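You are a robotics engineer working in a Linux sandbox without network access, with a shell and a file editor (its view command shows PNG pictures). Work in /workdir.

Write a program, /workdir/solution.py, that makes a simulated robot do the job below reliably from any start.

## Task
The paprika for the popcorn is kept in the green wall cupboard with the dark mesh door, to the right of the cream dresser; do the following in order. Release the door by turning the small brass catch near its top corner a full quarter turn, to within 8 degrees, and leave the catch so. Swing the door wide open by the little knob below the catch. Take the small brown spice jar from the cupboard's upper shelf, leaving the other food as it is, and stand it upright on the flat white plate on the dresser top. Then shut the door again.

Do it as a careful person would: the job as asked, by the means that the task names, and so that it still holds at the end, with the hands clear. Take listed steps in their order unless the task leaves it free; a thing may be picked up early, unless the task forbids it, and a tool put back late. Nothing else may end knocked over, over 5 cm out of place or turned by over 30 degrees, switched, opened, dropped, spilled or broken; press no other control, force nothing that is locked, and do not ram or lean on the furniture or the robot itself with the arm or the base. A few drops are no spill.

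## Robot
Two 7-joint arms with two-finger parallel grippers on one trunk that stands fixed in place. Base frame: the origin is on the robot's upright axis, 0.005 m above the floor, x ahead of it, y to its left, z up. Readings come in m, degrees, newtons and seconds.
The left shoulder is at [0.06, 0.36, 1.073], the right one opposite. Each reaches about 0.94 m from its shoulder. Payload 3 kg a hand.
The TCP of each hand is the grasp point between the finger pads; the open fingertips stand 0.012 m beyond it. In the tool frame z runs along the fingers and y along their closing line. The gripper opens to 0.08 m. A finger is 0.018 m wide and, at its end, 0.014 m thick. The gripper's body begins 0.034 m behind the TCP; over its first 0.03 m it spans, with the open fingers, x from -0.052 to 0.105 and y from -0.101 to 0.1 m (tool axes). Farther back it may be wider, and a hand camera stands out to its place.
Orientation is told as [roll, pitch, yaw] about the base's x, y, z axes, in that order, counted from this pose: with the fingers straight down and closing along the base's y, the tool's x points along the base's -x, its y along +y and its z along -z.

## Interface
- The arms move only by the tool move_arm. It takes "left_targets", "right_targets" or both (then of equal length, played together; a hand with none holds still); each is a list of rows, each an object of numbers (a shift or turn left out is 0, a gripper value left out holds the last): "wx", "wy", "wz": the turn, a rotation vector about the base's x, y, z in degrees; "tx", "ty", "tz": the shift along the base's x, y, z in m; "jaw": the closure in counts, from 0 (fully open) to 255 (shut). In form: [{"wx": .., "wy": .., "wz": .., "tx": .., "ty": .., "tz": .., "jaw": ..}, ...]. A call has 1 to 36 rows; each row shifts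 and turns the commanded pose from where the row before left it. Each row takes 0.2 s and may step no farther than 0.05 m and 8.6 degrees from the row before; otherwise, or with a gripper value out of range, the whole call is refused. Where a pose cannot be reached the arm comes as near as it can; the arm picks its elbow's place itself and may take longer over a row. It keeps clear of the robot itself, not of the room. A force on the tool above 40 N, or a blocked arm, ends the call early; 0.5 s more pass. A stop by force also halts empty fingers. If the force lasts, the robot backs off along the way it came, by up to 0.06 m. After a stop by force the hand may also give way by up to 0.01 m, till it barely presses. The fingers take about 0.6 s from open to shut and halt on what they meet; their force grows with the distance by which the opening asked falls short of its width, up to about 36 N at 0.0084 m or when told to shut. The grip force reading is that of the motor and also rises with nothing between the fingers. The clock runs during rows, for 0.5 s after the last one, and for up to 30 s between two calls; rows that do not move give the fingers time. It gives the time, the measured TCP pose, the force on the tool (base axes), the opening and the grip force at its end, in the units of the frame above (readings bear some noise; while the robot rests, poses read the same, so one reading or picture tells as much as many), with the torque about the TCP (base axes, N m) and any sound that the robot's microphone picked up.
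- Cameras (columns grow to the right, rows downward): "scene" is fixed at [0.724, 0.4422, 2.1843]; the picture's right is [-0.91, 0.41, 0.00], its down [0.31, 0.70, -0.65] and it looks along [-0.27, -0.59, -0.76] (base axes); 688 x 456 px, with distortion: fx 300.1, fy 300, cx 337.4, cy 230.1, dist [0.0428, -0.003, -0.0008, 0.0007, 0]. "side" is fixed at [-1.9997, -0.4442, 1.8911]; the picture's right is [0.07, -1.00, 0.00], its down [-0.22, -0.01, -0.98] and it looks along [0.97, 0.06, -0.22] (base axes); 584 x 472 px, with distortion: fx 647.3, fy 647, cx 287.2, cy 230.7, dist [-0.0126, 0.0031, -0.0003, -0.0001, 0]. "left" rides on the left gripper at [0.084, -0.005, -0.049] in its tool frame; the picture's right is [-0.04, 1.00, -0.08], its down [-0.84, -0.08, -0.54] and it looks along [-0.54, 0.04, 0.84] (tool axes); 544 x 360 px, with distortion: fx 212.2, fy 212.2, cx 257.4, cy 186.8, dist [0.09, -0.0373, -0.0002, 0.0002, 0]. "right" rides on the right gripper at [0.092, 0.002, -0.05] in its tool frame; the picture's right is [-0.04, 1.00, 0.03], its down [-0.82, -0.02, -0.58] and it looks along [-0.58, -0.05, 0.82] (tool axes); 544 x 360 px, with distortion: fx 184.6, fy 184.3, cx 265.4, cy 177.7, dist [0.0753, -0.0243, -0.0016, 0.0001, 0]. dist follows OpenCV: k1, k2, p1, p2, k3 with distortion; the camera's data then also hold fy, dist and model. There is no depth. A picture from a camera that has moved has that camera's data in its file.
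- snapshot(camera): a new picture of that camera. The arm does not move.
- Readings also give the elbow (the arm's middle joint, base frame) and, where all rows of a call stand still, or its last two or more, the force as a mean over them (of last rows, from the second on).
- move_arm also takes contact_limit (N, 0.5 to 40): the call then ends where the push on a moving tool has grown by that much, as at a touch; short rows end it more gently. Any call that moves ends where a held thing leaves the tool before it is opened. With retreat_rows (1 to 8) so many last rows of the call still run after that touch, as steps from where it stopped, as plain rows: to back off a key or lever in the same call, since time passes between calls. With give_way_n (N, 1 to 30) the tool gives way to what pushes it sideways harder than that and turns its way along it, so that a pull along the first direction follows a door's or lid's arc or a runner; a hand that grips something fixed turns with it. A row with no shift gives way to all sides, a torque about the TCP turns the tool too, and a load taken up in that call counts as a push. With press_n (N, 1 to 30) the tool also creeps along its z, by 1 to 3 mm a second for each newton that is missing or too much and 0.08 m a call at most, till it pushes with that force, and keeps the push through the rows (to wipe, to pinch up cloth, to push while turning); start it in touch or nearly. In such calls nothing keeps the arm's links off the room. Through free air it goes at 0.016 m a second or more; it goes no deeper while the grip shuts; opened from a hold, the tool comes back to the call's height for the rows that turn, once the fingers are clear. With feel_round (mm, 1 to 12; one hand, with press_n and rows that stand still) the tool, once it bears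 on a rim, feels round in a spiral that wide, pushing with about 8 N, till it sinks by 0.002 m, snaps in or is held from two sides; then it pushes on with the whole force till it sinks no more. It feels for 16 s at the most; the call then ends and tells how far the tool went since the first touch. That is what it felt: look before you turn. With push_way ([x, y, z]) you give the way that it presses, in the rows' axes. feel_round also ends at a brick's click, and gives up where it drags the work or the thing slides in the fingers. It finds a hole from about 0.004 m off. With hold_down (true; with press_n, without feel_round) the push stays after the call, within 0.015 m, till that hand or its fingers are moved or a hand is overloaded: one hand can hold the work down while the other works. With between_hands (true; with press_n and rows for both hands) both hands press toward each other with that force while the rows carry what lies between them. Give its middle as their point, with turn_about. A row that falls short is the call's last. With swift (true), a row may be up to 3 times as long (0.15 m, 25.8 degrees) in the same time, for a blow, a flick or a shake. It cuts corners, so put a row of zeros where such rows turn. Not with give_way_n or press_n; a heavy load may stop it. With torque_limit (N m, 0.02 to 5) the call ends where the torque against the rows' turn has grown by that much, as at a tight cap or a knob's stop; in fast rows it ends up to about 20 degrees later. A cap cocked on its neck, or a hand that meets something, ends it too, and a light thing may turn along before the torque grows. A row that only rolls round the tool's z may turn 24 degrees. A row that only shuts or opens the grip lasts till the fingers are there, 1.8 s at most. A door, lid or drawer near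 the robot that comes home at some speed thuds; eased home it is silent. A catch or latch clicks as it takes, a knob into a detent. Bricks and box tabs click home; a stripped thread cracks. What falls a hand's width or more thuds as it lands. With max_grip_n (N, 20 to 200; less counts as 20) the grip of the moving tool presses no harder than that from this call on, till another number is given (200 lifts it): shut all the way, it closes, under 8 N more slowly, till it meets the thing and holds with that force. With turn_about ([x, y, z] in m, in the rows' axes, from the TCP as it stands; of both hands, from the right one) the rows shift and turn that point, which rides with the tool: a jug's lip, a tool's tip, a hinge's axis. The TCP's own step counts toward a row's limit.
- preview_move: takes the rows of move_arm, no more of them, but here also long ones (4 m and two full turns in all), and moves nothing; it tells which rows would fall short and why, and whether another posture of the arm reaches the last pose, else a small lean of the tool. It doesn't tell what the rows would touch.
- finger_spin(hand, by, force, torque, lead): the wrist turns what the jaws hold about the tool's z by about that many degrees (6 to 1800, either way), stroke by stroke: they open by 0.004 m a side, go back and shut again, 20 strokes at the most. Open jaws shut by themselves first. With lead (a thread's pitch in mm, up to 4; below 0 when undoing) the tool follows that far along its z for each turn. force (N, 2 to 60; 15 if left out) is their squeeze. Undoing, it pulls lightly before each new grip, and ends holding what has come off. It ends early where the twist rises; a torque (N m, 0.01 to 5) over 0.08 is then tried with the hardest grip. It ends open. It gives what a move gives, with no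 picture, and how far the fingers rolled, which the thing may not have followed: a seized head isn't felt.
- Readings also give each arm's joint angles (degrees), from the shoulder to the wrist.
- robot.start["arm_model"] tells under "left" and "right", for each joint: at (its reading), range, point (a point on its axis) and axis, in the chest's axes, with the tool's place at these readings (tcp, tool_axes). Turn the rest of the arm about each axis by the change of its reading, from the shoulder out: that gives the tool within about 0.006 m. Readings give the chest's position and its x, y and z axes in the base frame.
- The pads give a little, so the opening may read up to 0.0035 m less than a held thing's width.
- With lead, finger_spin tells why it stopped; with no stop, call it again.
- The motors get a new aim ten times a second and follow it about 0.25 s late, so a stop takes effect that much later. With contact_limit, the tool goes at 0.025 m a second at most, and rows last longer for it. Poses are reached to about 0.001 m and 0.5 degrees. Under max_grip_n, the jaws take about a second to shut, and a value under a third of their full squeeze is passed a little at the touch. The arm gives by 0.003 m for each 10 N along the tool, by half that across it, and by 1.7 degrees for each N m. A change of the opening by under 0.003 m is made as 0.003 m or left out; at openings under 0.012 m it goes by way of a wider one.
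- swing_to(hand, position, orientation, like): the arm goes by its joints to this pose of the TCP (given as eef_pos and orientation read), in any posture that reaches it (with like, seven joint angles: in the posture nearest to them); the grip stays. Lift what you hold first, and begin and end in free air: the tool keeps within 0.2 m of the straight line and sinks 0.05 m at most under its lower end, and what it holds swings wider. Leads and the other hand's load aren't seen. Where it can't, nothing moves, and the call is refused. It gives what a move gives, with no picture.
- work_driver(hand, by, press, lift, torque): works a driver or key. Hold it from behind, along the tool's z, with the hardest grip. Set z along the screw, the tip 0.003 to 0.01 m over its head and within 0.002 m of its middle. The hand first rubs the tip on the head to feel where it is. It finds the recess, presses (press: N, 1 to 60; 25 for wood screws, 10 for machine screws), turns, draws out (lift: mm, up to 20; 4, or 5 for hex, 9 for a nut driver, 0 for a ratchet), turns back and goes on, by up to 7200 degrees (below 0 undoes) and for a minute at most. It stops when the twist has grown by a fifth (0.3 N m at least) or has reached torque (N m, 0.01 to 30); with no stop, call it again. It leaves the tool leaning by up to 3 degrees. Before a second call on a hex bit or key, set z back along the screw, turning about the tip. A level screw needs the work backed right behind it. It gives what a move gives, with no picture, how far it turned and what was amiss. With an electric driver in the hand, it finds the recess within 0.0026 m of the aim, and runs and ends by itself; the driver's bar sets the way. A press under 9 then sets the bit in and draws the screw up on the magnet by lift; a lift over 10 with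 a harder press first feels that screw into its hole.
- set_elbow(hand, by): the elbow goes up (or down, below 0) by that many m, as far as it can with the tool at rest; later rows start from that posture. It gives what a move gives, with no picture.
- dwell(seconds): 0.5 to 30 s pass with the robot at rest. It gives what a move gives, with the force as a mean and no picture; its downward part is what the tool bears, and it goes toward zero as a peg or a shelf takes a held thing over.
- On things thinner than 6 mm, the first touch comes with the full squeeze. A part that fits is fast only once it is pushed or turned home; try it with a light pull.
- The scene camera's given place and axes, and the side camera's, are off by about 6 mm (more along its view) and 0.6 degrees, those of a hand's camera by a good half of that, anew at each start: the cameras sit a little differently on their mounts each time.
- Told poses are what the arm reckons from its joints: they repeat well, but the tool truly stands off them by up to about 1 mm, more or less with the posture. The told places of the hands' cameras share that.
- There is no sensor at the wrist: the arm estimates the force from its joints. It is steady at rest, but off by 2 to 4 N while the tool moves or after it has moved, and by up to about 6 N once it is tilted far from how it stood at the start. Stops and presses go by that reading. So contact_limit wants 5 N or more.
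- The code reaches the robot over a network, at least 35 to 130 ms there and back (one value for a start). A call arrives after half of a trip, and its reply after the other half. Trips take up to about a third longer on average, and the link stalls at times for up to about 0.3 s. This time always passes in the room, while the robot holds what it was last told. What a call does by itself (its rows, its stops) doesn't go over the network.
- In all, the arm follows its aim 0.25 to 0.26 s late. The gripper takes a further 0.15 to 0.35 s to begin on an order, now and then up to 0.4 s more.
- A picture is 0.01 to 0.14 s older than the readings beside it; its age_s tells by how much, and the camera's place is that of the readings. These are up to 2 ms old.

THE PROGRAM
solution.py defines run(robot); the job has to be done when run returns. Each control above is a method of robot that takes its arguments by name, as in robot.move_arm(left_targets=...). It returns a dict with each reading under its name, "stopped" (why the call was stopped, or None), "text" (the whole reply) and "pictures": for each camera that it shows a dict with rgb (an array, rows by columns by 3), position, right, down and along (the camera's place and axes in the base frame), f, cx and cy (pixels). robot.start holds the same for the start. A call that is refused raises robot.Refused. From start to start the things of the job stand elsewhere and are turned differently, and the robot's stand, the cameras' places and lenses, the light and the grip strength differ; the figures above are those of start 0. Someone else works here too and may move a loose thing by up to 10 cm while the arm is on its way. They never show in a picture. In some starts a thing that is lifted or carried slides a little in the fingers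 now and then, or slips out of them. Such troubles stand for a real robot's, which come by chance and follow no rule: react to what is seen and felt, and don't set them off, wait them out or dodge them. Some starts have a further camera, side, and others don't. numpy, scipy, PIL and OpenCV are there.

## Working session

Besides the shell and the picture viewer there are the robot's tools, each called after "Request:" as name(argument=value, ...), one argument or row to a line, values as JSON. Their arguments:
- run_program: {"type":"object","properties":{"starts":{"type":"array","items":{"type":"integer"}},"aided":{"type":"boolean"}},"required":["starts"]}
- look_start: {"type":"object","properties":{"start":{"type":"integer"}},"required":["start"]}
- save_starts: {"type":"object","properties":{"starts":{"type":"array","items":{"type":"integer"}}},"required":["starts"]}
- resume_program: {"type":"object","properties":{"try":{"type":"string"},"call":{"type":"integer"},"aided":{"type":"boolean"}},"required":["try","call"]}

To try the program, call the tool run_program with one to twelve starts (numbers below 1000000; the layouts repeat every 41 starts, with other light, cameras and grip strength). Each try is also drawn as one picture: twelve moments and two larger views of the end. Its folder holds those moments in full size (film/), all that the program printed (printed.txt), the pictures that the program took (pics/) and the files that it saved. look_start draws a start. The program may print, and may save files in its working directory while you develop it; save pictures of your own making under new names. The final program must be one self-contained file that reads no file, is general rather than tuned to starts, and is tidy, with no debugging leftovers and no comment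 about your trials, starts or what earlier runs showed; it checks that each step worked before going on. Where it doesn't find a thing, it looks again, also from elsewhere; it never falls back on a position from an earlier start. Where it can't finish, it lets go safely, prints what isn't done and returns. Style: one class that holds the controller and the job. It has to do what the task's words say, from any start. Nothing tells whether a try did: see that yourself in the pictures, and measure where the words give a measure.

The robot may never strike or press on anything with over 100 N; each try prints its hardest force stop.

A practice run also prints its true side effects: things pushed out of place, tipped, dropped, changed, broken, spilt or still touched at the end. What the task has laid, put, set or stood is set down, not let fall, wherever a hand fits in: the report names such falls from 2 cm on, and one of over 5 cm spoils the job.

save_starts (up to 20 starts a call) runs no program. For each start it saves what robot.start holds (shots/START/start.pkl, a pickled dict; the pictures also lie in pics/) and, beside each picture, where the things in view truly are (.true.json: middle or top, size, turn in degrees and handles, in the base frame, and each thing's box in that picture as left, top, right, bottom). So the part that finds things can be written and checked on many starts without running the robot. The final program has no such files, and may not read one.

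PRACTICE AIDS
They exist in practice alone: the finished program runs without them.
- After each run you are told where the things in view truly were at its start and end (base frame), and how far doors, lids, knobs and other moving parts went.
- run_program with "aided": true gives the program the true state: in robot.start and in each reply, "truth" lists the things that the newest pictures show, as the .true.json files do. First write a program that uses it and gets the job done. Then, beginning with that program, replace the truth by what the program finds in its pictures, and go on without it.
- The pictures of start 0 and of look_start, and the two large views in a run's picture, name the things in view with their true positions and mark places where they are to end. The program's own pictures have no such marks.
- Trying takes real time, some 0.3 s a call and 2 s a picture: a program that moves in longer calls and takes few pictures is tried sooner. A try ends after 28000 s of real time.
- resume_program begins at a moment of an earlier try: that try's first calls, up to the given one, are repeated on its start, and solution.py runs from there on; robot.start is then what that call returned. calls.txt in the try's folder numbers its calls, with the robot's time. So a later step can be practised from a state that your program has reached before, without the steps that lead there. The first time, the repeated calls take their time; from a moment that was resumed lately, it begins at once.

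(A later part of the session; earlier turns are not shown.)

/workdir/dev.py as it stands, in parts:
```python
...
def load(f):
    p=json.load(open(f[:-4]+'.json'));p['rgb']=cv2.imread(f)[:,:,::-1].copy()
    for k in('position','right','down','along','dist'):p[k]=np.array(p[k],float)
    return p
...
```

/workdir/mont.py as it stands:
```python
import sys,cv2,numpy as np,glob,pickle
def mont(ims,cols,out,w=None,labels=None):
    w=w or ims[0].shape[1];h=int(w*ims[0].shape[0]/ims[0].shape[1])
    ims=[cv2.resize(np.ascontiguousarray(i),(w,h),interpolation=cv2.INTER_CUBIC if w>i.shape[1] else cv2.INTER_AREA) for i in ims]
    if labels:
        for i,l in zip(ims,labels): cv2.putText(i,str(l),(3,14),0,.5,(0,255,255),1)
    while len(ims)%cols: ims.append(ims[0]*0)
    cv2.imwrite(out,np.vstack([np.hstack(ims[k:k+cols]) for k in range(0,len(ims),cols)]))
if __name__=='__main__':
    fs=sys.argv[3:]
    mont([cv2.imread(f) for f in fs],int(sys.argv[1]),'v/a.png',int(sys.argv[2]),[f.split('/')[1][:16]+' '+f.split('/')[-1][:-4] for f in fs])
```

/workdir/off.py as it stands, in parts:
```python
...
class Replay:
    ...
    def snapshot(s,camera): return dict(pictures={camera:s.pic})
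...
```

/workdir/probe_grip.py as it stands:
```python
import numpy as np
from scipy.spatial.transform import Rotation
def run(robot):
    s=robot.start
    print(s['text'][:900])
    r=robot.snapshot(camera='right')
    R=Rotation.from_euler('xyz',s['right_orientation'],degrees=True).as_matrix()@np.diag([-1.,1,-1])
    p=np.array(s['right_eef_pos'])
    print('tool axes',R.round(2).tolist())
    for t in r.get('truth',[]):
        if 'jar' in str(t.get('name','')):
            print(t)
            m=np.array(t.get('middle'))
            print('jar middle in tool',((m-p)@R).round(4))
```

```bash
cd /workdir; grep -l "left the tool" runs/*/printed.txt | while read f; do echo "== $f"; grep -n "left the tool\|heard\|Not done\|leant" $f | cut -c1-200; done; ls -d runs/*start53 runs/*start12 runs/*start94 runs/*start32 runs/*start73
cat > solution.py <<'E'
import numpy as np
from scipy.spatial.transform import Rotation
def run(robot):
    s=robot.start
    print({k:s[k] for k in ('time_s','right_eef_pos','right_finger_gap','right_gripper_force','right_wrist_force','stopped')})
    r=robot.snapshot(camera='right')
    R=Rotation.from_euler('xyz',s['right_orientation'],degrees=True).as_matrix()@np.diag([-1.,1,-1])
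    p=np.array(s['right_eef_pos'])
    print('up in tool',R[2].round(3).tolist())
    for t in r.get('truth',[]):
        if 'spice jar' == t.get('name'):
            print(t)
            print('jar middle in tool',((np.array(t['centre'])-p)@R).round(4))
E
cp solution.py probe_grip.py
```

```text
== runs/007_start0/printed.txt
10:  10 move_ [27] t31.1 p[0.5768,-0.8148,1.4823] q[-62,10,38,79,-94,69,-95] F[-0.5,-0.3,-1.6] T[0.51,0.01,-0.14] g0.0003 [0.0, 0.0] stopped in row 27 (right hand): the held thing left the tool; the c
== runs/008_start0/printed.txt
10:  10 move_ [36,0.7] t36.9 p[0.5658,-0.8131,1.5083] q[-61,9,37,77,-94,69,86] F[-0.8,1.2,4.8] T[0.61,0.16,-0.23] g0.0 [-0.0, 0.0] stopped in row 36 (right hand): the held thing left the tool; the com
== runs/015_start1/printed.txt
84:  85 move_ [15,10] t250.0 p[0.4676,-0.7729,1.5124] q[5,79,-139,64,30,84,-137] F[-1.4,3.2,-2.6] T[-0.54,0.56,0.37] g0.0336 [90.0, 104.3] heard: crash stopped in row 13 (right hand): the held thing l
119:  120 move_ [5] t343.2 p[0.7301,-0.7533,1.3282] q[-150,-63,84,84,51,27,66] F[3.1,-0.4,-0.7] T[-0.35,0.07,-0.25] g0.0256 [90.0, 0.0] heard: click
== runs/025_start60/printed.txt
99:  81 move_ [3,20] t230.7 p[0.3119,-0.9329,1.4931] q[-9,58,-111,55,7,83,-119] F[-2,-0.1,-1.2] T[-0.43,0.1,-0.01] g0.0181 [90.0, 105.0] stopped in row 1 (right hand): the held thing left the tool; th
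178:  143 set_e [-0.00840850243188562] t340.8 p[0.3386,-1.009,1.4753] q[-14,59,-113,59,44,67,-132] F[-1,-2,-0.1] T[-0.03,-0.07,0.06] g0.08 [90.0, 105.0] the right forearm leant on something, up to 4 N
179:  144 move_ [3,20] t345.1 p[0.3388,-1.0091,1.4753] q[-14,59,-113,59,44,67,-132] F[-0.7,-1.5,-0.5] T[-0.06,-0.05,0.06] g0.0 [90.0, 105.0] the right forearm leant on something, up to 5 N
195:Not done: stand the jar on the plate (the arm can't reach the jar without touching the cupboard).
223:  184 move_ [14,18] t448.6 p[0.6299,-0.8092,1.3255] q[-147,-62,80,96,49,28,57] F[-2.9,-0.5,-3.6] T[-0.29,0,0.36] g0.0254 [90.0, -0.0] heard: click stopped in row 14 (right hand): the force on the 
== runs/025_start7/printed.txt
155:  131 move_ [23] t301.9 p[0.7167,0.1077,1.0958] q[94,79,-84,89,65,20,-133] F[-4.2,0.7,1.7] T[-0.2,0.37,0.14] g0.0 [90.0, 105.0] heard: thud stopped in row 20 (right hand): the held thing left the 
174:Not done: stand the jar on the plate (no jar stands on the upper shelf).
203:  175 move_ [14,18] t407.7 p[0.7084,-0.6816,1.3252] q[-137,-66,76,93,51,36,58] F[-0.1,5.3,1.3] T[-0.19,0.4,-0.44] g0.0254 [90.0, -0.0] heard: click stopped in row 14 (right hand): the force on the
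== runs/028_start19/printed.txt
27:  20 move_ [11,10] t207.4 p[0.3105,-0.9273,1.4939] q[-3,56,-110,63,3,77,-97] F[-0.7,0.6,-1.9] T[-0.35,0.08,-0.02] g0.0393 [90.0, 105.0] stopped in row 5 (right hand): the held thing left the tool; 
== runs/061_start53/printed.txt
1:At 217 s: heard: thud
2:At 217 s: stopped in row 5 (right hand): the held thing left the tool; the commanded pose is now the measured one
3:At 219 s: heard: crash, thud
4:Not done: stand the jar on the plate (no jar stands on the upper shelf).
== runs/063_start53/printed.txt
1:{'stopped': 'stopped in row 5 (right hand): the held thing left the tool; the commanded pose is now the measured one', 'right_eef_pos': [0.336, -0.8141, 1.4958], 'right_orientation': [-21.3, 78.9, 7
== runs/079_start114/printed.txt
1:At 248 s: stopped in row 5 (right hand): the held thing left the tool; the commanded pose is now the measured one
2:At 250 s: heard: crash
3:Not done: stand the jar on the plate (no jar stands on the upper shelf).
runs/018_start12
runs/027_start94
runs/039_start32
runs/061_start53
runs/062_start53
runs/063_start53
runs/068_start73
```

Request:
resume_program(
  try="079_start114",
  call=94,
  aided=true,
)

```text
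start 114: the program ran to its end; ended at 234 s after 1 calls; force stops 0; side effects: spice is still touched; picture: runs/082_start114/film.png
truly, at the start (base frame, m): meat safe catch middle [0.617, -0.821, 1.493], turned to -0.0 degrees (shut 0.0, open 90.0); meat safe door middle [0.42, -0.835, 1.412], turned to 0.0 degrees (shut 0.0, open 105.0); spice jar middle [0.36, -1.017, 1.463], turned 3.0 degrees; enamel plate middle [0.67, 0.056, 0.863], turned -2.0 degrees; grater crank middle [0.703, 0.435, 0.94], turned to 0.0 degrees (shut 0.0, open 360.0); cheese wheel middle [0.327, -1.022, 1.247], turned -163.0 degrees
truly, at the end (base frame, m): meat safe catch middle [0.632, -0.821, 1.508], turned to 90.0 degrees (shut 0.0, open 90.0); meat safe door middle [0.189, -0.626, 1.412], turned to 105.0 degrees (shut 0.0, open 105.0); spice jar middle [0.359, -1.018, 1.468], turned 3.0 degrees; enamel plate middle [0.67, 0.056, 0.863], turned -2.0 degrees; dry salami middle [0.505, -1.009, 1.442], turned 178.0 degrees; dry salami middle [0.502, -1.077, 1.442], turned 168.0 degrees; dry salami middle [0.508, -0.906, 1.442], turned 172.0 degrees; cheese wheel middle [0.327, -1.022, 1.247], turned -163.0 degrees; ham sandwich middle [0.531, -0.955, 1.226]; grater crank middle [0.703, 0.435, 0.94], turned to 0.0 degrees (shut 0.0, open 360.0)
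truly, parts that move: meat safe catch turns from 0 (shut) to 90 (open) degrees: -0 at the start, -0 to 90 on the way, 90 at the end; meat safe door turns from 0 (shut) to 105 (open) degrees: 0 at the start, 0 to 105 on the way, 105 at the end; grater crank turns from 0 (shut) to 360 (open) degrees: 0 at the start, 0 to 0 on the way, 0 at the end; dial scale pan slides from 0 (shut) to 30 (open) mm: 0 at the start, 0 to 0 on the way, 0 at the end; tea ball drawer slides from 0 (shut) to 122 (open) mm: 0 at the start, 0 to 0 on the way, 0 at the end; napkin ring drawer slides from 0 (shut) to 122 (open) mm: 0 at the start, 0 to 0 on the way, 0 at the end; calendar weekday dial turns from 0 (shut) to 270 (open) degrees: 64.1 at the start, 64.1 to 64.1 on the way, 64.1 at the end; calendar month dial turns from 0 (shut) to 308 (open) degrees: 27.2 at the start, 27.2 to 27.2 on the way, 27.2 at the end
{'time_s': 234.0, 'right_eef_pos': [0.3594, -1.0162, 1.4821], 'right_finger_gap': 0.044, 'right_gripper_force': 39.9, 'right_wrist_force': [-1.1, 3.8, -0.5], 'stopped': None}
up in tool [0.925, -0.017, -0.379]
{'name': 'spice jar', 'centre': [0.359, -1.018, 1.467], 'size': [0.045, 0.045, 0.084], 'yaw': 3.0, 'tilt': 1, 'foot_top_z': [1.425, 1.51]}
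jar middle in tool [-0.0133  0.0007  0.0074]
```

Request:
resume_program(
  try="079_start114",
  call=98,
  aided=true,
)

```text
start 114: the program ran to its end; ended at 239 s after 1 calls; force stops 0; side effects: spice is still touched; picture: runs/083_start114/film.png
truly, at the start (base frame, m): meat safe catch middle [0.617, -0.821, 1.493], turned to -0.0 degrees (shut 0.0, open 90.0); meat safe door middle [0.42, -0.835, 1.412], turned to 0.0 degrees (shut 0.0, open 105.0); spice jar middle [0.36, -1.017, 1.463], turned 3.0 degrees; enamel plate middle [0.67, 0.056, 0.863], turned -2.0 degrees; grater crank middle [0.703, 0.435, 0.94], turned to 0.0 degrees (shut 0.0, open 360.0); cheese wheel middle [0.327, -1.022, 1.247], turned -163.0 degrees
truly, at the end (base frame, m): meat safe catch middle [0.632, -0.821, 1.508], turned to 90.0 degrees (shut 0.0, open 90.0); meat safe door middle [0.189, -0.626, 1.412], turned to 105.0 degrees (shut 0.0, open 105.0); spice jar middle [0.376, -0.997, 1.465], turned -3.0 degrees; enamel plate middle [0.67, 0.056, 0.863], turned -2.0 degrees; dry salami middle [0.505, -1.009, 1.442], turned 178.0 degrees; dry salami middle [0.502, -1.077, 1.442], turned 168.0 degrees; dry salami middle [0.508, -0.906, 1.442], turned 172.0 degrees; cheese wheel middle [0.327, -1.022, 1.247], turned -163.0 degrees; ham sandwich middle [0.531, -0.955, 1.226]; grater crank middle [0.703, 0.435, 0.94], turned to 0.0 degrees (shut 0.0, open 360.0)
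truly, parts that move: meat safe catch turns from 0 (shut) to 90 (open) degrees: -0 at the start, -0 to 90 on the way, 90 at the end; meat safe door turns from 0 (shut) to 105 (open) degrees: 0 at the start, 0 to 105 on the way, 105 at the end; grater crank turns from 0 (shut) to 360 (open) degrees: 0 at the start, 0 to 0 on the way, 0 at the end
{'time_s': 238.6, 'right_eef_pos': [0.3761, -0.9917, 1.4874], 'right_finger_gap': 0.044, 'right_gripper_force': 39.5, 'right_wrist_force': [0.1, 3.1, -0.1], 'stopped': None}
up in tool [0.969, -0.009, -0.247]
{'name': 'spice jar', 'centre': [0.376, -0.997, 1.465], 'size': [0.045, 0.045, 0.084], 'yaw': -3.0, 'tilt': 5, 'foot_top_z': [1.422, 1.509]}
jar middle in tool [-0.0204  0.      0.0107]
```

Request:
resume_program(
  try="079_start114",
  call=100,
  aided=true,
)

```text
start 114: the program ran to its end; ended at 242 s after 1 calls; force stops 0; side effects: spice is still touched; picture: runs/084_start114/film.png
truly, at the start (base frame, m): meat safe catch middle [0.617, -0.821, 1.493], turned to -0.0 degrees (shut 0.0, open 90.0); meat safe door middle [0.42, -0.835, 1.412], turned to 0.0 degrees (shut 0.0, open 105.0); spice jar middle [0.36, -1.017, 1.463], turned 3.0 degrees; enamel plate middle [0.67, 0.056, 0.863], turned -2.0 degrees; grater crank middle [0.703, 0.435, 0.94], turned to 0.0 degrees (shut 0.0, open 360.0); cheese wheel middle [0.327, -1.022, 1.247], turned -163.0 degrees
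truly, at the end (base frame, m): meat safe catch middle [0.632, -0.821, 1.508], turned to 90.0 degrees (shut 0.0, open 90.0); meat safe door middle [0.189, -0.626, 1.412], turned to 105.0 degrees (shut 0.0, open 105.0); spice jar middle [0.364, -0.96, 1.47], turned -5.0 degrees; enamel plate middle [0.67, 0.056, 0.863], turned -2.0 degrees; dry salami middle [0.508, -0.906, 1.442], turned 172.0 degrees; dry salami middle [0.505, -1.009, 1.442], turned 178.0 degrees; dry salami middle [0.502, -1.077, 1.442], turned 168.0 degrees; cheese wheel middle [0.327, -1.022, 1.247], turned -163.0 degrees; ham sandwich middle [0.531, -0.955, 1.226]; grater crank middle [0.703, 0.435, 0.94], turned to 0.0 degrees (shut 0.0, open 360.0)
truly, parts that move: meat safe catch turns from 0 (shut) to 90 (open) degrees: -0 at the start, -0 to 90 on the way, 90 at the end; meat safe door turns from 0 (shut) to 105 (open) degrees: 0 at the start, 0 to 105 on the way, 105 at the end; grater crank turns from 0 (shut) to 360 (open) degrees: 0 at the start, 0 to 0 on the way, 0 at the end
{'time_s': 241.7, 'right_eef_pos': [0.3626, -0.9505, 1.4913], 'right_finger_gap': 0.044, 'right_gripper_force': 39.5, 'right_wrist_force': [-0.2, 2.7, -1.5], 'stopped': None}
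up in tool [0.989, -0.117, -0.087]
{'name': 'spice jar', 'centre': [0.364, -0.96, 1.47], 'size': [0.045, 0.045, 0.084], 'yaw': -5.0, 'tilt': 16, 'foot_top_z': [1.422, 1.518]}
jar middle in tool [-0.0205  0.0002  0.0112]
```

```bash
cd /workdir; cp final_v6.py solution.py; python mont.py 3 544 runs/079_start114/pics/117_right.png runs/082*/pics/*.png runs/080*/pics/*.png runs/083*/pics/*.png runs/084*/pics/*.png runs/081*/pics/*.png
```

```text
(no output)
```

View /workdir/v/a.png

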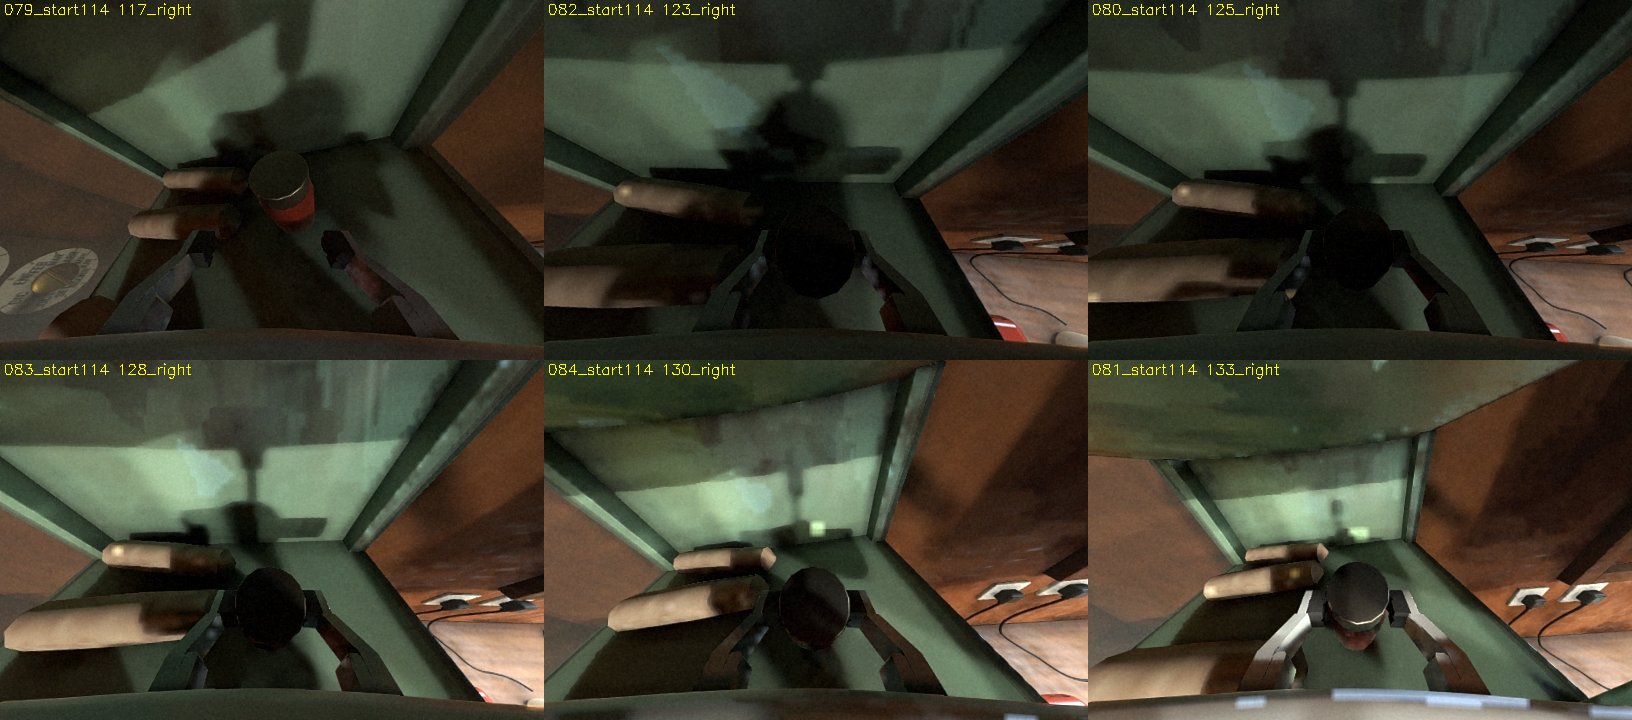

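```bash
cd /workdir; cut -c1-700 runs/062_start53/printed.txt | head; cut -c1-700 runs/063_start53/printed.txt | head; cat mk.sh fin.sh; ls src; cat src/x_t6.py 2>/dev/null || find . -name "x_t6*"
```

```text
{'stopped': None, 'right_eef_pos': [0.3215, -0.8804, 1.4825], 'right_orientation': [10.9, 78.9, 45.0], 'right_wrist_force': [2.2, 0.0, 2.2], 'right_wrist_torque': [0.6, 0.4, -0.24], 'right_finger_gap': 0.0377, 'right_gripper_force': 24.5, 'right_joint angles': [14.0, 44.0, -100.3, 73.3, -28.2, 79.4, -114.0], 'right_elbow': [0.282, -0.388, 1.3099]} ["right joints allow a turn about the tool's z of: [270.0, -100.0]"]
[{'name': 'spice jar', 'centre': [0.319, -0.881, 1.47], 'size': [0.039, 0.039, 0.072], 'yaw': -170.0, 'tilt': 10, 'foot_top_z': [1.431, 1.51]}]
{'stopped': 'stopped in row 5 (right hand): the held thing left the tool; the commanded pose is now the measured one', 'right_eef_pos': [0.336, -0.8141, 1.4958], 'right_orientation': [-21.3, 78.9, 7.8], 'right_wrist_force': [0.5, 0.7, 2.5], 'right_wrist_torque': [0.49, 0.28, -0.18], 'right_finger_gap': 0.0, 'right_gripper_force': 19.3, 'right_joint angles': [21.4, 46.8, -105.4, 74.0, -28.7, 88.0, -108.8], 'right_elbow': [0.289, -0.355, 1.3049], 'stopped in row 5 (right hand)': 'the held thing left the tool; the commanded pose is now the measured one'} ["right joints allow a turn about the tool's z of: [260.0, -110.0]", 'heard: thud', 'stopped in row 5 (right hand): the held thing left the to
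[{'name': 'spice jar', 'centre': [0.299, -0.586, 0.129], 'size': [0.039, 0.039, 0.072], 'yaw': -15.0, 'tilt': 106, 'foot_top_z': [0.097, 0.162]}]
cat src/a_head.py src/b_pic.py src/c_ctrl.py src/d_route.py src/g_see.py src/e_door.py src/f_jar.py src/x_log.py src/x_dev.py src/$1.py > solution.py
cat src/a_head.py src/b_pic.py src/c_ctrl.py src/d_route.py src/g_see.py src/e_door.py src/f_jar.py src/z_run.py > solution.py; python chk.py
a_head.py
b_pic.py
c_ctrl.py
d_route.py
e_door.py
f_jar.py
g_see.py
x_dev.py
x_log.py
x_t1.py
x_t10.py
x_t11.py
x_t12.py
x_t13.py
x_t2.py
x_t3.py
x_t4.py
x_t5.py
x_t6.py
x_t7.py
x_t8.py
x_t9.py
z_run.py
def run(robot):
    Dev(Spy(robot)).run();print('cpu',time.process_time());print(' '*2500)
```

```bash
cd /workdir; ls *.py | tr '\n' ' '; echo; grep -ln "fit_held_jar" *.py; cat runs/081_start114/pics/133_right.json; python - <<'E'
import json
print(json.load(open('/workdir/runs/079_start115/pics/000_right.json')).keys())
E
```

```text
arm.py chk.py col.py ct.py ct2.py dev.py dr.py dr2.py e1.py fake.py final_v1.py final_v2.py final_v3.py final_v4.py final_v5.py final_v6.py kin.py lay.py mont.py nr.py off.py p1.py p2.py p3.py p4.py p5.py p6.py p7.py p8.py p9.py probe_grip.py pv.py q1.py q10.py q11.py q12.py q13.py q14.py q15.py q16.py q17.py q18.py q19.py q2.py q20.py q21.py q22.py q23.py q24.py q25.py q26.py q27.py q28.py q29.py q3.py q30.py q31.py q32.py q33.py q34.py q35.py q36.py q37.py q38.py q39.py q4.py q40.py q41.py q42.py q43.py q44.py q45.py q46.py q47.py q48.py q49.py q5.py q50.py q51.py q52.py q53.py q54.py q55.py q56.py q57.py q58.py q59.py q6.py q60.py q7.py q8.py q9.py room.py sn.py solution.py st1.py st2.py st3.py st4.py st5.py st6.py st7.py stub.py sub.py t1.py t2.py tab.py tab2.py xbase.py 
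final_v1.py
final_v2.py
final_v3.py
final_v4.py
final_v5.py
final_v6.py
p6.py
p8.py
p9.py
solution.py
{"position": [0.3724, -0.8435, 1.5838], "right": [-0.9894, 0.0945, -0.11], "down": [0.1417, 0.4705, -0.871], "along": [-0.0305, -0.8773, -0.479], "f": 123.1, "cx": 262.7, "cy": 180.2, "fy": 123.1, "dist": [0.0642, -0.0053, -0.0008, -0.0014, 0], "model": "radial", "age_s": 0.043}dict_keys(['position', 'right', 'down', 'along', 'f', 'cx', 'cy', 'fy', 'dist', 'model', 'age_s'])
```

```bash
cd /workdir; cat src/x_log.py src/x_dev.py; echo -----; cat p9.py; echo -----; cat fake.py; echo ----; cat stub.py
```

```text
import pickle, time
np.set_printoptions(precision=4, suppress=True, linewidth=220)
class Spy:
    def __init__(s, robot):
        s.r = robot; s.start = robot.start; s.Refused = robot.Refused; s.n = 0; s.log = []; s.truth = {t['name']: t for t in robot.start.get('truth', [])}; s.all = robot.start.get('truth')
    def __getattr__(s, name):
        def call(**k):
            d = {a: (len(b) if 'targets' in a else np.round(b).tolist() if a == 'like' else b) for a, b in k.items() if a not in ('hand', 'position', 'orientation')}
            try: a = getattr(s.r, name)(**k)
            except s.Refused as e:
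                print('  REFUSED', name, d, e); raise
            s.n += 1
            if 'time_s' in a: s.log.append((name, k, {x: y for x, y in a.items() if x.startswith(('right','time','stop'))})); pickle.dump(s.log, open('log.pkl', 'wb'))
            if a.get('truth'): s.truth.update({t['name']: t for t in a['truth']}); s.all = a['truth']
            tr = [s.truth.get(n, {}).get('now') for n in ('meat safe catch', 'meat safe door')] if s.truth else ''
            if 'time_s' in a:
                extra = [l for l in a['text'].split('\n') if not l.startswith(('left', 'right', 'chest', 'time_s'))]
                print(f"  {s.n} {name[:5]} {list(d.values())} t{a['time_s']} p{a['right_eef_pos']} q{np.round(a['right_joint angles']).astype(int).tolist()} F{a['right_wrist_force']} T{a['right_wrist_torque']} g{a['right_finger_gap']}".replace(', ', ',').replace('.0,', ','), tr, *extra)
            elif name != 'snapshot': print('  ', s.n, name, a['text'])
            return a
        return call

class Dev(PaprikaJob):
    n=0
    def look(s,camera='right'):
        import sys
        v=super().look(camera);names=[];f=sys._getframe(1)
        while f: names.append(f.f_code.co_name);f=f.f_back
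        tags=dict(find_cupboard='V',see_catch='C',stroke_door='A',survey_shelf='S',see_jar='J',see_held_jar='H',find_plate='P',leave_jar='E',withdraw='W')
        tag=next((tags[n] for n in names if n in tags),'X')
        pic={k:x for k,x in v.items() if k not in('log','hand','axes','told')};pic['rgb']=v['rgb'].astype(np.uint8);pic['position']=v['told'][0]
        pickle.dump(dict(pic=pic,cam=camera,s={k:x for k,x in s.reading.items() if k!='pictures'},truth=s.robot.all,state={k:getattr(s,k) for k in('hinge','axes','mount','door','jar','held','jar_size','food')}),open(f'snap{s.n:02d}{tag}.pkl','wb'));s.n+=1
        if tag in'JH' and s.robot.truth: t=s.robot.truth['spice jar'];print('true jar',s.to_cupboard(np.array(t['centre'])),(np.array(t['centre'])-s.pose()[0])@s.pose()[1],t.get('tilt'))
        return v
def logged(name,show):
    f=getattr(PaprikaJob,name)
    def g(s,*a,**k):
        r=f(s,*a,**k);print(name,show(s,r));return r
    setattr(Dev,name,g)
for n_,f_ in dict(spot_door=lambda s,r:r[1].round(2),fit_cupboard=lambda s,r:f'{r:.2f} {s.hinge} {s.mount*1000}',catch_angle=lambda s,r:np.round(r,2),door_angle=lambda s,r:f'{np.round(r,2)} {s.door:.1f}',
    spot_jar=lambda s,r:r,fit_jar=lambda s,r:np.r_[r],spot_plate=lambda s,r:f'{r[1]:.2f} {r[0]}',fit_held_jar=lambda s,r:f'{r[2]:.2f} foot {r[0]-s.held[0]} swing {np.degrees(np.arccos(r[1]@s.held[1])):.0f}',
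    plan_way_in=lambda s,r:r is not None and f'{s.clearance(r).min():.4f} {tool_poses(r[-1])[1][0,2]} {np.degrees(r[0]).round()}',find_way=lambda s,r:r and s.effort(r[0])[-1].round(1)).items(): logged(n_,f_)
-----
from off import *
from mont import mont
ims=[]
for run in sorted(glob.glob('runs/'+sys.argv[1])):
    j=ready(run);H=files(j,'H')
    if len(H)<2: continue
    v=view(j,H[0]);t=thing(v,'spice jar');j.jar_size=t['size'][0]/2,t['size'][2];P,R,_=v['hand'];j.held=(t['centre']-P-UP*j.jar_size[1]/2)@R,R[2]
    v=view(j,H[1]);foot,ax,s=j.fit_held_jar(v);P,R,_=v['hand'];sc=5;im=gam(v,sc)
    for o in jar_outlines(v,(P+R@foot)[None],R@ax,j.jar_size[0]):
        for p in project(v,o[0,0])[0]: cv2.circle(im,tuple(((p+.5)*sc).astype(int).tolist()),3,(0,255,0),-1)
    u,w=(project(v,(P+R@(foot+ax*.06))[None])[0][0]+.5)*sc;r=int(sc*v['f']*.45);ims.append(cv2.getRectSubPix(im,(2*r,2*r),(float(u),float(w))))
mont(ims,5,'v/a.png',330)
-----
"""Kinematic stand-in for the robot, for offline checks of the planner."""
import pickle,json,numpy as np
from scipy.spatial.transform import Rotation as Rot
class Fake:
    class Refused(Exception): pass
    def __init__(s,M,i):
        s.M=M;s.start=pickle.load(open(f'shots/{i}/start.pkl','rb'));s.start['truth']=json.load(open(f'shots/{i}/pics/000_scene.true.json'))['things']
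        s.q=np.radians(s.start['right_joint angles']);s.g=.08;s.t=0;s.low,s.high=np.radians(s.start['arm_model']['right']['range']).T;s.width=lambda:.008 if s.g<.04 else .024 if s.g<.057 else .04;s.Q=[s.q]
    def out(s):
        p,R=s.M.tool_poses(s.q);d={k:v for k,v in s.start.items() if k not in('truth',)}
        d.update({'right_eef_pos':p[0].round(4).tolist(),'right_orientation':Rot.from_matrix(R[0]@s.M.FINGERS_DOWN).as_euler('xyz',degrees=True).tolist(),'right_joint angles':np.degrees(s.q).round(1).tolist(),'right_finger_gap':s.g,'time_s':round(s.t,1),'text':'time_s','right_elbow':s.M.arm_frames(s.q)[0][0,3].tolist()});return d
    def move_arm(s,right_targets,**k):
        p,R=s.M.tool_poses(s.q)
        for r in right_targets:
            d=np.array([r.get(c,0) for c in('tx','ty','tz')]);w=np.array([r.get(c,0) for c in('wx','wy','wz')]);assert np.linalg.norm(d)<=.05 and np.linalg.norm(w)<=8.6
            for _ in range(2):
                p=p+d/2;R=Rot.from_rotvec(w/2,degrees=True).as_matrix()@R;s.q=s.M.PaprikaJob.solve(s,s.q,p,R,4)[0][0];s.Q.append(s.q)
            if 'jaw' in r: s.g=round(.08*(1-r['jaw']/255),4) if r['jaw']<255 else s.width()
            s.t+=.2
        s.t+=.6;return s.out()
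    def swing_to(s,like,**k):
        s.Q+=list(np.linspace(s.q,np.radians(like),12));s.q=np.radians(like);s.t+=2;return s.out()
    def snapshot(s,camera): return dict(pictures={camera:s.start['pictures'][camera]})
    def dwell(s,**k): return s.out()
    def set_elbow(s,hand,by):
        M=s.M;p,R=M.tool_poses(s.q);z=M.arm_frames(s.q)[0][0,3,2]+by;C=[]
        for sg in(1,-1):
            W=[s.q];prev=M.self_motion(s.q)[0][0]*sg
            for k in range(45):
                C.append((round(abs(z-M.arm_frames(W[-1])[0][0,3,2]),2),k,sg,list(W)))
                n=M.self_motion(W[-1])[0][0];prev=n*np.sign(n@prev);q=W[-1]+.09*prev
                if (q<s.low).any() or (q>s.high).any(): break
                W.append(M.PaprikaJob.solve(s,q,p,R,2)[0][0])
        W=min(C,key=lambda c:c[:3])[3];s.Q+=W;s.q=W[-1];s.t+=1.5;return s.out()
----
def run(robot):
    b=robot.start;print({k:v for k,v in b.items() if k.startswith(('right_','stop'))},[l for l in b['text'].split('\n') if not l.startswith(('left_','right_','chest','time'))])
    a=robot.snapshot(camera='right');print([t for t in a.get('truth',[]) if t['name']=='spice jar'])
```

```bash
cd /workdir; cat off.py; cat > r1.py <<'E'
from off import *
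for run in sorted(glob.glob('runs/0[2-7]*')):
    H=sorted(glob.glob(run+'/snap*H.pkl'))
    if not H: continue
    d=pickle.load(open(H[-1],'rb'))
    st=d.get('state') or {}
    if st.get('held') is None: continue
    t=[t for t in (d['truth'] or []) if t['name']=='spice jar']
    print(run,len(H),'size',np.round(st['jar_size'],4),'gap',d['s']['right_finger_gap'],'F',d['s']['right_gripper_force'],'level',round(-st['held'][0]@st['held'][1],4), t and t[0]['size'])
E
export OMP_NUM_THREADS=1 OPENBLAS_NUM_THREADS=1; python r1.py; grep -H "^fit_held_jar" runs/0[3-7]*/printed.txt | cut -c6-120 | tail -60
```

```text
import solution as M, numpy as np, pickle, glob, time, sys, re
from solution import *
from dev import cup
class Replay:
    def __init__(s,i): s.start=pickle.load(open(f'shots/{i%41}/start.pkl','rb'))
    def snapshot(s,camera): return dict(pictures={camera:s.pic})
def job(run):
    i=int(run.split('start')[1].strip('/'));j=M.PaprikaJob(Replay(i));j.true=cup(i%41 if i%41 not in(22,29,30) else 0);j.run_=run;return j
def files(j,tags): return sorted(glob.glob(f'{j.run_}/snap*[{tags}].pkl'))
def view(j,f,hand='right'):
    d=pickle.load(open(f,'rb'));j.robot.pic=d['pic'];j.reading=d['s'];j.aim=j.pose();v=j.look(hand);v['truth']=d['truth'];v['file']=f;return v
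def locate(j,fs):
    vs=[view(j,f) for f in fs];p,sc=j.spot_door(vs[0]);j.hinge,j.axes,j.mount=p[:3],turn('z',p[3]),np.zeros(6);j.sc=sc
    j.fit_cupboard(vs[:1]);return j.fit_cupboard(vs)
def err(j):
    h,C=j.true;return np.r_[(j.hinge-h)@C*1000,(j.to_base(CATCH)-h-C@CATCH)@C*1000].round(1)
import os
def ready(run):
    j=job(run);f=run+'/cal.npy'
    if not os.path.exists(f):
        locate(j,files(j,'V')+files(j,'A')[:2]+files(j,'C'));np.save(f,np.r_[j.hinge,j.axes.ravel(),j.mount])
    x=np.load(f);j.hinge,j.axes,j.mount=x[:3],x[3:12].reshape(3,3),x[12:];return j
def thing(v,name): return next((t for t in v['truth'] or [] if t['name']==name),None)
def gam(v,sc=1): return cv2.resize((255*(v['rgb'][:,:,::-1]/255.)**.65).astype(np.uint8),None,fx=sc,fy=sc,interpolation=cv2.INTER_CUBIC)
def state(f):
    run=f.rsplit('/',1)[0];j=job(run);d=pickle.load(open(f,'rb'));j.__dict__.update(d['state']);j.reading=d['s'];j.aim=j.pose();j.truth=d['truth'];return j
runs/023_start17 1 size [0.0216 0.08  ] gap 0.0415 F 27.3 level 0.0533 [0.042, 0.042, 0.079]
runs/023_start18 1 size [0.0227 0.0841] gap 0.0441 F 26.2 level 0.0521 [0.045, 0.045, 0.083]
runs/023_start6 1 size [0.0203 0.0751] gap 0.0429 F 36.5 level 0.047 [0.04, 0.04, 0.075]
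runs/023_start60 1 size [0.0202 0.0748] gap 0.0405 F 34.8 level 0.0499 [0.04, 0.04, 0.074]
runs/025_start1 1 size [0.0226 0.0835] gap 0.0394 F 38.2 level 0.0492 [0.044, 0.044, 0.082]
runs/025_start51 1 size [0.0219 0.081 ] gap 0.0432 F 24.3 level 0.0627 [0.044, 0.044, 0.082]
runs/026_start0 1 size [0.022  0.0812] gap 0.0423 F 35.7 level 0.0548 [0.044, 0.044, 0.081]
runs/026_start1 1 size [0.0225 0.0834] gap 0.0434 F 37.1 level 0.0491 [0.044, 0.044, 0.082]
runs/026_start19 1 size [0.0199 0.0738] gap 0.0383 F 38.4 level 0.0529 [0.04, 0.04, 0.074]
runs/026_start2 1 size [0.0218 0.0808] gap 0.0426 F 23.8 level 0.0407 [0.043, 0.043, 0.081]
runs/026_start4 1 size [0.0204 0.0753] gap 0.0406 F 24.6 level 0.0511 [0.041, 0.041, 0.077]
runs/027_start89 1 size [0.0204 0.0755] gap 0.0391 F 41.7 level 0.0449 [0.04, 0.04, 0.075]
runs/027_start92 1 size [0.0221 0.0819] gap 0.0429 F 43.0 level 0.062 [0.044, 0.044, 0.082]
runs/027_start94 1 size [0.0195 0.0722] gap 0.0376 F 42.7 level 0.049 [0.039, 0.039, 0.072]
runs/027_start97 1 size [0.0203 0.0751] gap 0.0391 F 38.3 level 0.0496 [0.04, 0.04, 0.075]
runs/029_start19 1 size [0.0201 0.0743] gap 0.038 F 32.4 level 0.0545 [0.04, 0.04, 0.074]
runs/030_start101 1 size [0.02   0.0739] gap 0.0347 F 33.8 level 0.0562 [0.04, 0.04, 0.074]
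runs/030_start129 1 size [0.0204 0.0756] gap 0.0428 F 27.8 level 0.0489 [0.04, 0.04, 0.075]
runs/030_start87 1 size [0.0223 0.0826] gap 0.0433 F 30.3 level 0.0545 [0.045, 0.045, 0.083]
runs/030_start90 1 size [0.0213 0.0788] gap 0.0422 F 20.4 level 0.053 [0.043, 0.043, 0.08]
runs/030_start97 1 size [0.0203 0.0753] gap 0.0391 F 41.0 level 0.0497 [0.04, 0.04, 0.075]
runs/030_start99 1 size [0.0213 0.0788] gap 0.0414 F 39.3 level 0.0476 [0.042, 0.042, 0.079]
runs/031_start130 1 size [0.0206 0.0761] gap 0.0405 F 25.4 level 0.0463 [0.04, 0.04, 0.075]
runs/031_start131 1 size [0.0216 0.0799] gap 0.0384 F 23.2 level 0.0537 [0.043, 0.043, 0.08]
runs/031_start134 1 size [0.0221 0.082 ] gap 0.0426 F 36.1 level 0.0551 [0.044, 0.044, 0.082]
runs/031_start137 1 size [0.0219 0.0808] gap 0.0424 F 41.3 level 0.0516 [0.044, 0.044, 0.081]
runs/041_start36 4 size [0.0215 0.0795] gap 0.0441 F 32.8 level 0.0529 [0.043, 0.043, 0.079]
runs/053_start33 1 size [0.02   0.0739] gap 0.0391 F 25.0 level 0.0496 [0.04, 0.04, 0.074]
runs/053_start36 1 size [0.0215 0.0797] gap 0.0445 F 33.5 level 0.0534 [0.043, 0.043, 0.079]
runs/053_start39 1 size [0.0217 0.0805] gap 0.0429 F 28.8 level 0.061 [0.043, 0.043, 0.081]
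runs/055_start46 1 size [0.0223 0.0824] gap 0.044 F 29.2 level 0.054 [0.045, 0.045, 0.083]
runs/072_start74 1 size [0.0201 0.0743] gap 0.0387 F 30.5 level 0.0501 [0.04, 0.04, 0.074]
runs/072_start76 1 size [0.0224 0.0828] gap 0.0485 F 38.9 level 0.0471 [0.045, 0.045, 0.083]
runs/073_start36 1 size [0.0214 0.0792] gap 0.0441 F 33.0 level 0.0536 [0.043, 0.043, 0.079]
runs/073_start39 1 size [0.0218 0.0808] gap 0.0425 F 27.2 level 0.0549 [0.043, 0.043, 0.081]
runs/074_start25 1 size [0.0194 0.0718] gap 0.0378 F 36.4 level 0.0489 [0.039, 0.039, 0.072]
runs/075_start39 1 size [0.0221 0.0818] gap 0.0425 F 27.5 level 0.0551 [0.043, 0.043, 0.081]
runs/075_start80 1 size [0.0218 0.0807] gap 0.0389 F 23.2 level 0.0644 [0.043, 0.043, 0.081]
030_start101/printed.txt:fit_held_jar 0.52 foot [-0.0065  0.0079  0.0165] swing 12
030_start129/printed.txt:fit_held_jar 0.54 foot [ 0.0023  0.0113 -0.0014] swing 14
030_start87/printed.txt:fit_held_jar 0.67 foot [-0.0126 -0.0026 -0.0055] swing 14
030_start90/printed.txt:fit_held_jar 0.51 foot [-0.0147 -0.0071 -0.0069] swing 11
030_start97/printed.txt:fit_held_jar 0.65 foot [-0.0035  0.001  -0.0016] swing 3
030_start99/printed.txt:fit_held_jar 0.66 foot [-0.0007 -0.0005  0.0001] swing 1
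031_start130/printed.txt:fit_held_jar 0.58 foot [-0.0064  0.0022 -0.0022] swing 3
031_start131/printed.txt:fit_held_jar 0.41 foot [-0.0009 -0.0064  0.0318] swing 25
031_start134/printed.txt:fit_held_jar 0.55 foot [-0.0157 -0.01    0.0041] swing 10
031_start137/printed.txt:fit_held_jar 0.54 foot [-0.0046  0.0004 -0.0068] swing 6
041_start36/printed.txt:fit_held_jar 0.66 foot [ 0.0017  0.0068 -0.0006] swing 8
041_start36/printed.txt:fit_held_jar 0.62 foot [ 0.0008  0.0035 -0.0014] swing 4
041_start36/printed.txt:fit_held_jar 0.62 foot [-0.      0.0032  0.001 ] swing 3
041_start36/printed.txt:fit_held_jar 0.63 foot [0.0001 0.0027 0.0025] swing 3
053_start33/printed.txt:fit_held_jar 0.61 foot [-0.0038 -0.0004 -0.0006] swing 3
053_start36/printed.txt:fit_held_jar 0.70 foot [ 0.0015  0.0074 -0.0041] swing 9
053_start39/printed.txt:fit_held_jar 0.59 foot [ 0.0005  0.0015 -0.0035] swing 3
055_start46/printed.txt:fit_held_jar 0.61 foot [-0.0018 -0.0021 -0.0014] swing 3
072_start74/printed.txt:fit_held_jar 0.69 foot [-0.0077 -0.0016 -0.004 ] swing 7
072_start76/printed.txt:fit_held_jar 0.62 foot [ 0.0003  0.0082 -0.0043] swing 11
073_start36/printed.txt:fit_held_jar 0.60 foot [ 0.0015  0.0059 -0.0025] swing 7
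073_start39/printed.txt:fit_held_jar 0.63 foot [-0.0111 -0.0046  0.0063] swing 4
074_start25/printed.txt:fit_held_jar 0.48 foot [-0.0008  0.0006 -0.0016] swing 1
075_start39/printed.txt:fit_held_jar 0.66 foot [-0.007  -0.0034 -0.003 ] swing 6
075_start80/printed.txt:fit_held_jar 0.51 foot [-0.0094 -0.0031  0.0134] swing 10
```

```bash
cd /workdir; ls -t *.py | head -14; for f in lay.py dev.py nr.py dr.py tab2.py; do echo "--- $f"; cat $f | cut -c1-260; done
```

```text
r1.py
solution.py
probe_grip.py
q60.py
q59.py
final_v6.py
q58.py
q57.py
q56.py
q55.py
q54.py
q53.py
q52.py
q51.py
--- lay.py
from off import *
import json,os
np.set_printoptions(precision=3,suppress=True,linewidth=200)
def shelf(i):
    h,C=cup(i);T=sum([json.load(open(f))['things'] for f in glob.glob(f'shots/{i}/pics/*.true.json')],[])
    for f in glob.glob(f'runs/01[4578]_start{i}/snap0*[SV].pkl'): T+=pickle.load(open(f,'rb'))['truth'] or []
    jar=next(t for t in T if t['name']=='spice jar');S={}
    for t in T:
        if t['name']=='dry salami': S[tuple(np.round(t['centre'],2))]=t
    yaw=np.degrees(np.arctan2(C[1,0],C[0,0]));taken=np.zeros(SHELF_GRID.shape[:2],bool)
    for t in S.values():
        c=((t['centre']-h)@C)[:2];a=np.radians(t['yaw']-yaw);u=np.array([np.cos(a),np.sin(a)]);d=SHELF_GRID-c;L=max(t['size'])/2-.015
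        taken|=np.linalg.norm(d-np.clip(d@u,-L,L)[...,None]*u,axis=2)<.005
    r=jar['size'][0]/2
    return np.r_[((jar['centre']-h)@C)[:2],r,3.7*r],ndimage.distance_transform_edt(~taken)*SHELF_CELL,len(S)
if not os.path.exists('lay.pkl'): pickle.dump([shelf(i) for i in range(20)],open('lay.pkl','wb'))
LAY=pickle.load(open('lay.pkl','rb'))
def setup(i,k=None):
    j=job(f'start{i}');j.hinge,j.axes=j.true;j.door=105;j.jar,j.food,_=LAY[i if k is None else k];return j
if __name__=='__main__':
    for i in range(20): j=setup(i);print(i,j.jar,LAY[i][2],j.to_cupboard(SHOULDER),np.linalg.norm(j.to_cupboard(SHOULDER)[:2]-j.jar[:2]).round(3))
--- dev.py
import numpy as np, cv2, pickle, json, glob
from scipy.spatial.transform import Rotation as Rot
from kin import project
from mont import mont
np.set_printoptions(precision=4,suppress=True,linewidth=200)
def cup_from(things):
    t={x['name']:x for x in things};h=np.array(t['meat safe door']['pivot']);v=np.array(t['meat safe catch']['pivot'])-h
    yaw=np.arctan2(v[1],v[0])-np.arctan2(-0.0205,0.407);return h,Rot.from_euler('z',yaw).as_matrix()
def cup(i): return cup_from(json.load(open(f'shots/{i}/pics/000_scene.true.json'))['things'])
def load(f):
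    p=json.load(open(f[:-4]+'.json'));p['rgb']=cv2.imread(f)[:,:,::-1].copy()
    for k in('position','right','down','along','dist'):p[k]=np.array(p[k],float)
    return p
def local(p,h,C):
    p=dict(p);p['position']=C.T@(p['position']-h)
    for k in('right','down','along'):p[k]=C.T@p[k]
    return p
def rect(p,axis,val,a,b,res,tick,gam=.7):
    A=np.arange(a[0],a[1],res);B=np.arange(b[1],b[0],-res);AA,BB=np.meshgrid(A,B)
    P=np.insert(np.c_[AA.ravel(),BB.ravel()],axis,val,axis=1);uv,z=project(p,P)
    d=P-p['position'];uv[z/np.linalg.norm(d,axis=1)<.42]=-1
    uv=uv.reshape(*AA.shape,2).astype(np.float32)
    im=cv2.remap(np.ascontiguousarray(p['rgb'][:,:,::-1]),uv[...,0],uv[...,1],cv2.INTER_CUBIC);im=(255*(im/255.)**gam).astype(np.uint8);o=im.copy()
    for t in np.arange(np.ceil(a[0]/tick),a[1]/tick)*tick:
        u=int(round((t-a[0])/res));cv2.line(o,(u,0),(u,9999),(255,255,0),1)
    for t in np.arange(np.ceil(b[0]/tick),b[1]/tick)*tick:
        v=int(round((b[1]-t)/res));cv2.line(o,(0,v),(9999,v),(255,255,0),1)
    im=cv2.addWeighted(im,.8,o,.2,0)
    for t in np.arange(np.ceil(a[0]/tick),a[1]/tick)*tick: cv2.putText(im,f'{t*100:.0f}',(int((t-a[0])/res)+1,10),0,.35,(0,255,255))
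    for t in np.arange(np.ceil(b[0]/tick),b[1]/tick)*tick: cv2.putText(im,f'{t*100:.0f}',(1,int((b[1]-t)/res)-1),0,.35,(0,255,255))
    return im
def ray(p,uv):
    K=np.array([[p['f'],0,p['cx']],[0,p['fy'],p['cy']],[0,0,1.]])
    x=cv2.undistortPointsIter(np.array(uv,float).reshape(-1,1,2),K,np.array(p['dist'],float),None,None,(3,50,1e-9)).reshape(-1,2)
    d=x[:,:1]*p['right']+x[:,1:]*p['down']+p['along'];return d/np.linalg.norm(d,axis=1,keepdims=True)
def tri(obs):
    A=np.zeros((3,3));b=np.zeros(3)
    for p,uv in obs:
        d=ray(p,uv)[0];M=np.eye(3)-np.outer(d,d);A+=M;b+=M@p['position']
    return np.linalg.solve(A,b)
def wire(im,p,lo,hi,col=(0,255,0),sc=1,T=None):
    import itertools
    for ax in range(3):
        for c in itertools.product((0,1),repeat=2):
            P=np.zeros((24,3));o=[k for k in range(3) if k!=ax]
            P[:,ax]=np.linspace(lo[ax],hi[ax],24)
            for k,ci in zip(o,c):P[:,k]=(lo,hi)[ci][k]
            if T is not None:P=T(P)
            uv,z=project(p,P);ok=z/np.linalg.norm(P-p['position'],axis=1)>.45
            for k in range(23):
                if ok[k] and ok[k+1]: cv2.line(im,tuple(int(v*16) for v in (uv[k]+.5)*sc-.5),tuple(int(v*16) for v in (uv[k+1]+.5)*sc-.5),col,1,cv2.LINE_AA,4)
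def big(p,sc=2,gam=.7): return cv2.resize((255*(p['rgb'][:,:,::-1]/255.)**gam).astype(np.uint8),None,fx=sc,fy=sc,interpolation=cv2.INTER_CUBIC)
--- nr.py
from off import *
np.set_printoptions(precision=3,suppress=True,linewidth=200)
run='runs/'+sys.argv[1];j=state(sorted(glob.glob(run+'/snap*J.pkl'))[0]);print(err(j));L=pickle.load(open(run+'/log.pkl','rb'))
T={int(m[1]):float(m[2]) for l in open(run+'/printed.txt') if (m:=re.match(r'\s+(\d+) \S+ \[.*?\] t([\d.]+)',l))}
fit=j.hinge,j.axes
for n in map(int,sys.argv[2:]):
    r=next(x[2] for x in L if x[2]['time_s']==T[n]);j.reading=r;q=j.joints();print(n,'tcp err',(tool_poses(q)[0][0]-j.pose()[0])*1000,'T',r['right_wrist_torque'],'F',np.array(r['right_wrist_force'])@j.axes)
    for nm,(j.hinge,j.axes) in(('fit',fit),('true',j.true)):
        P,rad=j.bulk(q);P=j.to_cupboard(P[0]);d=box_distance(P,CASE_BOXES)-rad;f=j.from_case(P[None],rad)[0];dd=box_distance(P@turn('z',j.door),DOOR_BOX)-rad
        fr=np.r_[j.ball_frame,[8]*60];B=np.vstack([j.balls,np.zeros((60,4))])
        print('  ',nm,*[f'{t} {x.min()*1000:.1f} f{fr[x.argmin()]} {B[x.argmin(),:3]} at {P[x.argmin()]};' for t,x in(('case',d),('all',f),('door',dd))])
--- dr.py
from ct import *
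def Q(r): return np.radians(r['right_joint angles'])
def path(j,r0,rows,r1):
    j.reading=r0;p,R=j.pose();P=[(p,R)]
    for r in rows:
        d=np.array([r.get(c,0) for c in('tx','ty','tz')]);w=np.array([r.get(c,0) for c in('wx','wy','wz')])
        p=p+d;R=Rotation.from_rotvec(w,degrees=True).as_matrix()@R;P.append((p,R))
    e=[a[0] for a in tool_poses(Q(r1))]
    if r1['stopped']: P=P[:np.argmin([np.linalg.norm(a[0]-e[0]) for a in P])+1]
    return P[1:-1]+[e]
if __name__=='__main__':
  for run in sys.argv[1:]:
    j=job(run);j.hinge,j.axes=j.true;j.door=104.2;L=pickle.load(open(run+'/log.pkl','rb'))
    for n in range(1,len(L)):
        name,k,r=L[n];r0=L[n-1][2]
        if name!='move_arm': continue
        q=Q(r0)
        for p,R in path(j,r0,k['right_targets'],r): q=j.solve(q,p,R,4)[0][0]
        idle,lift,_=self_motion(q);idle=idle[0]*np.sign(lift)
        j.reading=r;P,rr=j.bulk(Q(r));Lc=j.to_cupboard(P[0]);d=box_distance(Lc@turn('z',j.door),DOOR_BOX)-rr;d2=(box_distance(Lc,CASE_BOXES)-rr)[:np.sum(j.ball_frame<7)]
        print(n+1,len(k['right_targets']),k.get('contact_limit'),f"dt {r['time_s']-r0['time_s']:.1f} move {np.degrees(np.linalg.norm(Q(r)-Q(r0))):.0f} drift {np.degrees((Q(r)-q)@idle):.1f} door {d.min()*1000:.0f} case {d2.min()*1000:.0f} f{j.ball_frame[d2.argm
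    print()
--- tab2.py
import json,pickle,glob,sys,os
import numpy as np
np.set_printoptions(precision=3,suppress=True,linewidth=200)
for i in sorted(int(x) for x in os.listdir('shots')):
    t={x['name']:x for x in json.load(open(f'shots/{i}/pics/000_scene.true.json'))['things']}
    c=t.get('meat safe catch');d=t.get('meat safe door')
    if not d: print(i,'no door');continue
    h=np.array(d['pivot']);v=np.array(d['centre'])-h
    yaw=np.arctan2(v[1],v[0])-np.arctan2(-0.009,0.196)
    R=np.array([[np.cos(yaw),-np.sin(yaw),0],[np.sin(yaw),np.cos(yaw),0],[0,0,1]])
    L=lambda p:R.T@(np.array(p)-h)
    if len(sys.argv)>1:
        print(i,h,round(np.degrees(yaw),1),'dc',L(d['centre']),'knob',L(d['handles'][0]),'cp',L(c['pivot']),'cc',L(c['centre']),'ch',L(c['handles'][0]),R.T@c['axis'])
    else: print(i,h,round(np.degrees(yaw),1),*[f"{n.split()[1]}{L(t[n]['centre'])[:2 if n!='lard pot' else 3]}"+(f"{(t[n]['yaw']-np.degrees(yaw)+90)%180-90:.0f}" if n=='dry salami' else '') for n in['spice jar','dry salami','enamel plate','lard pot'] if n in t
```

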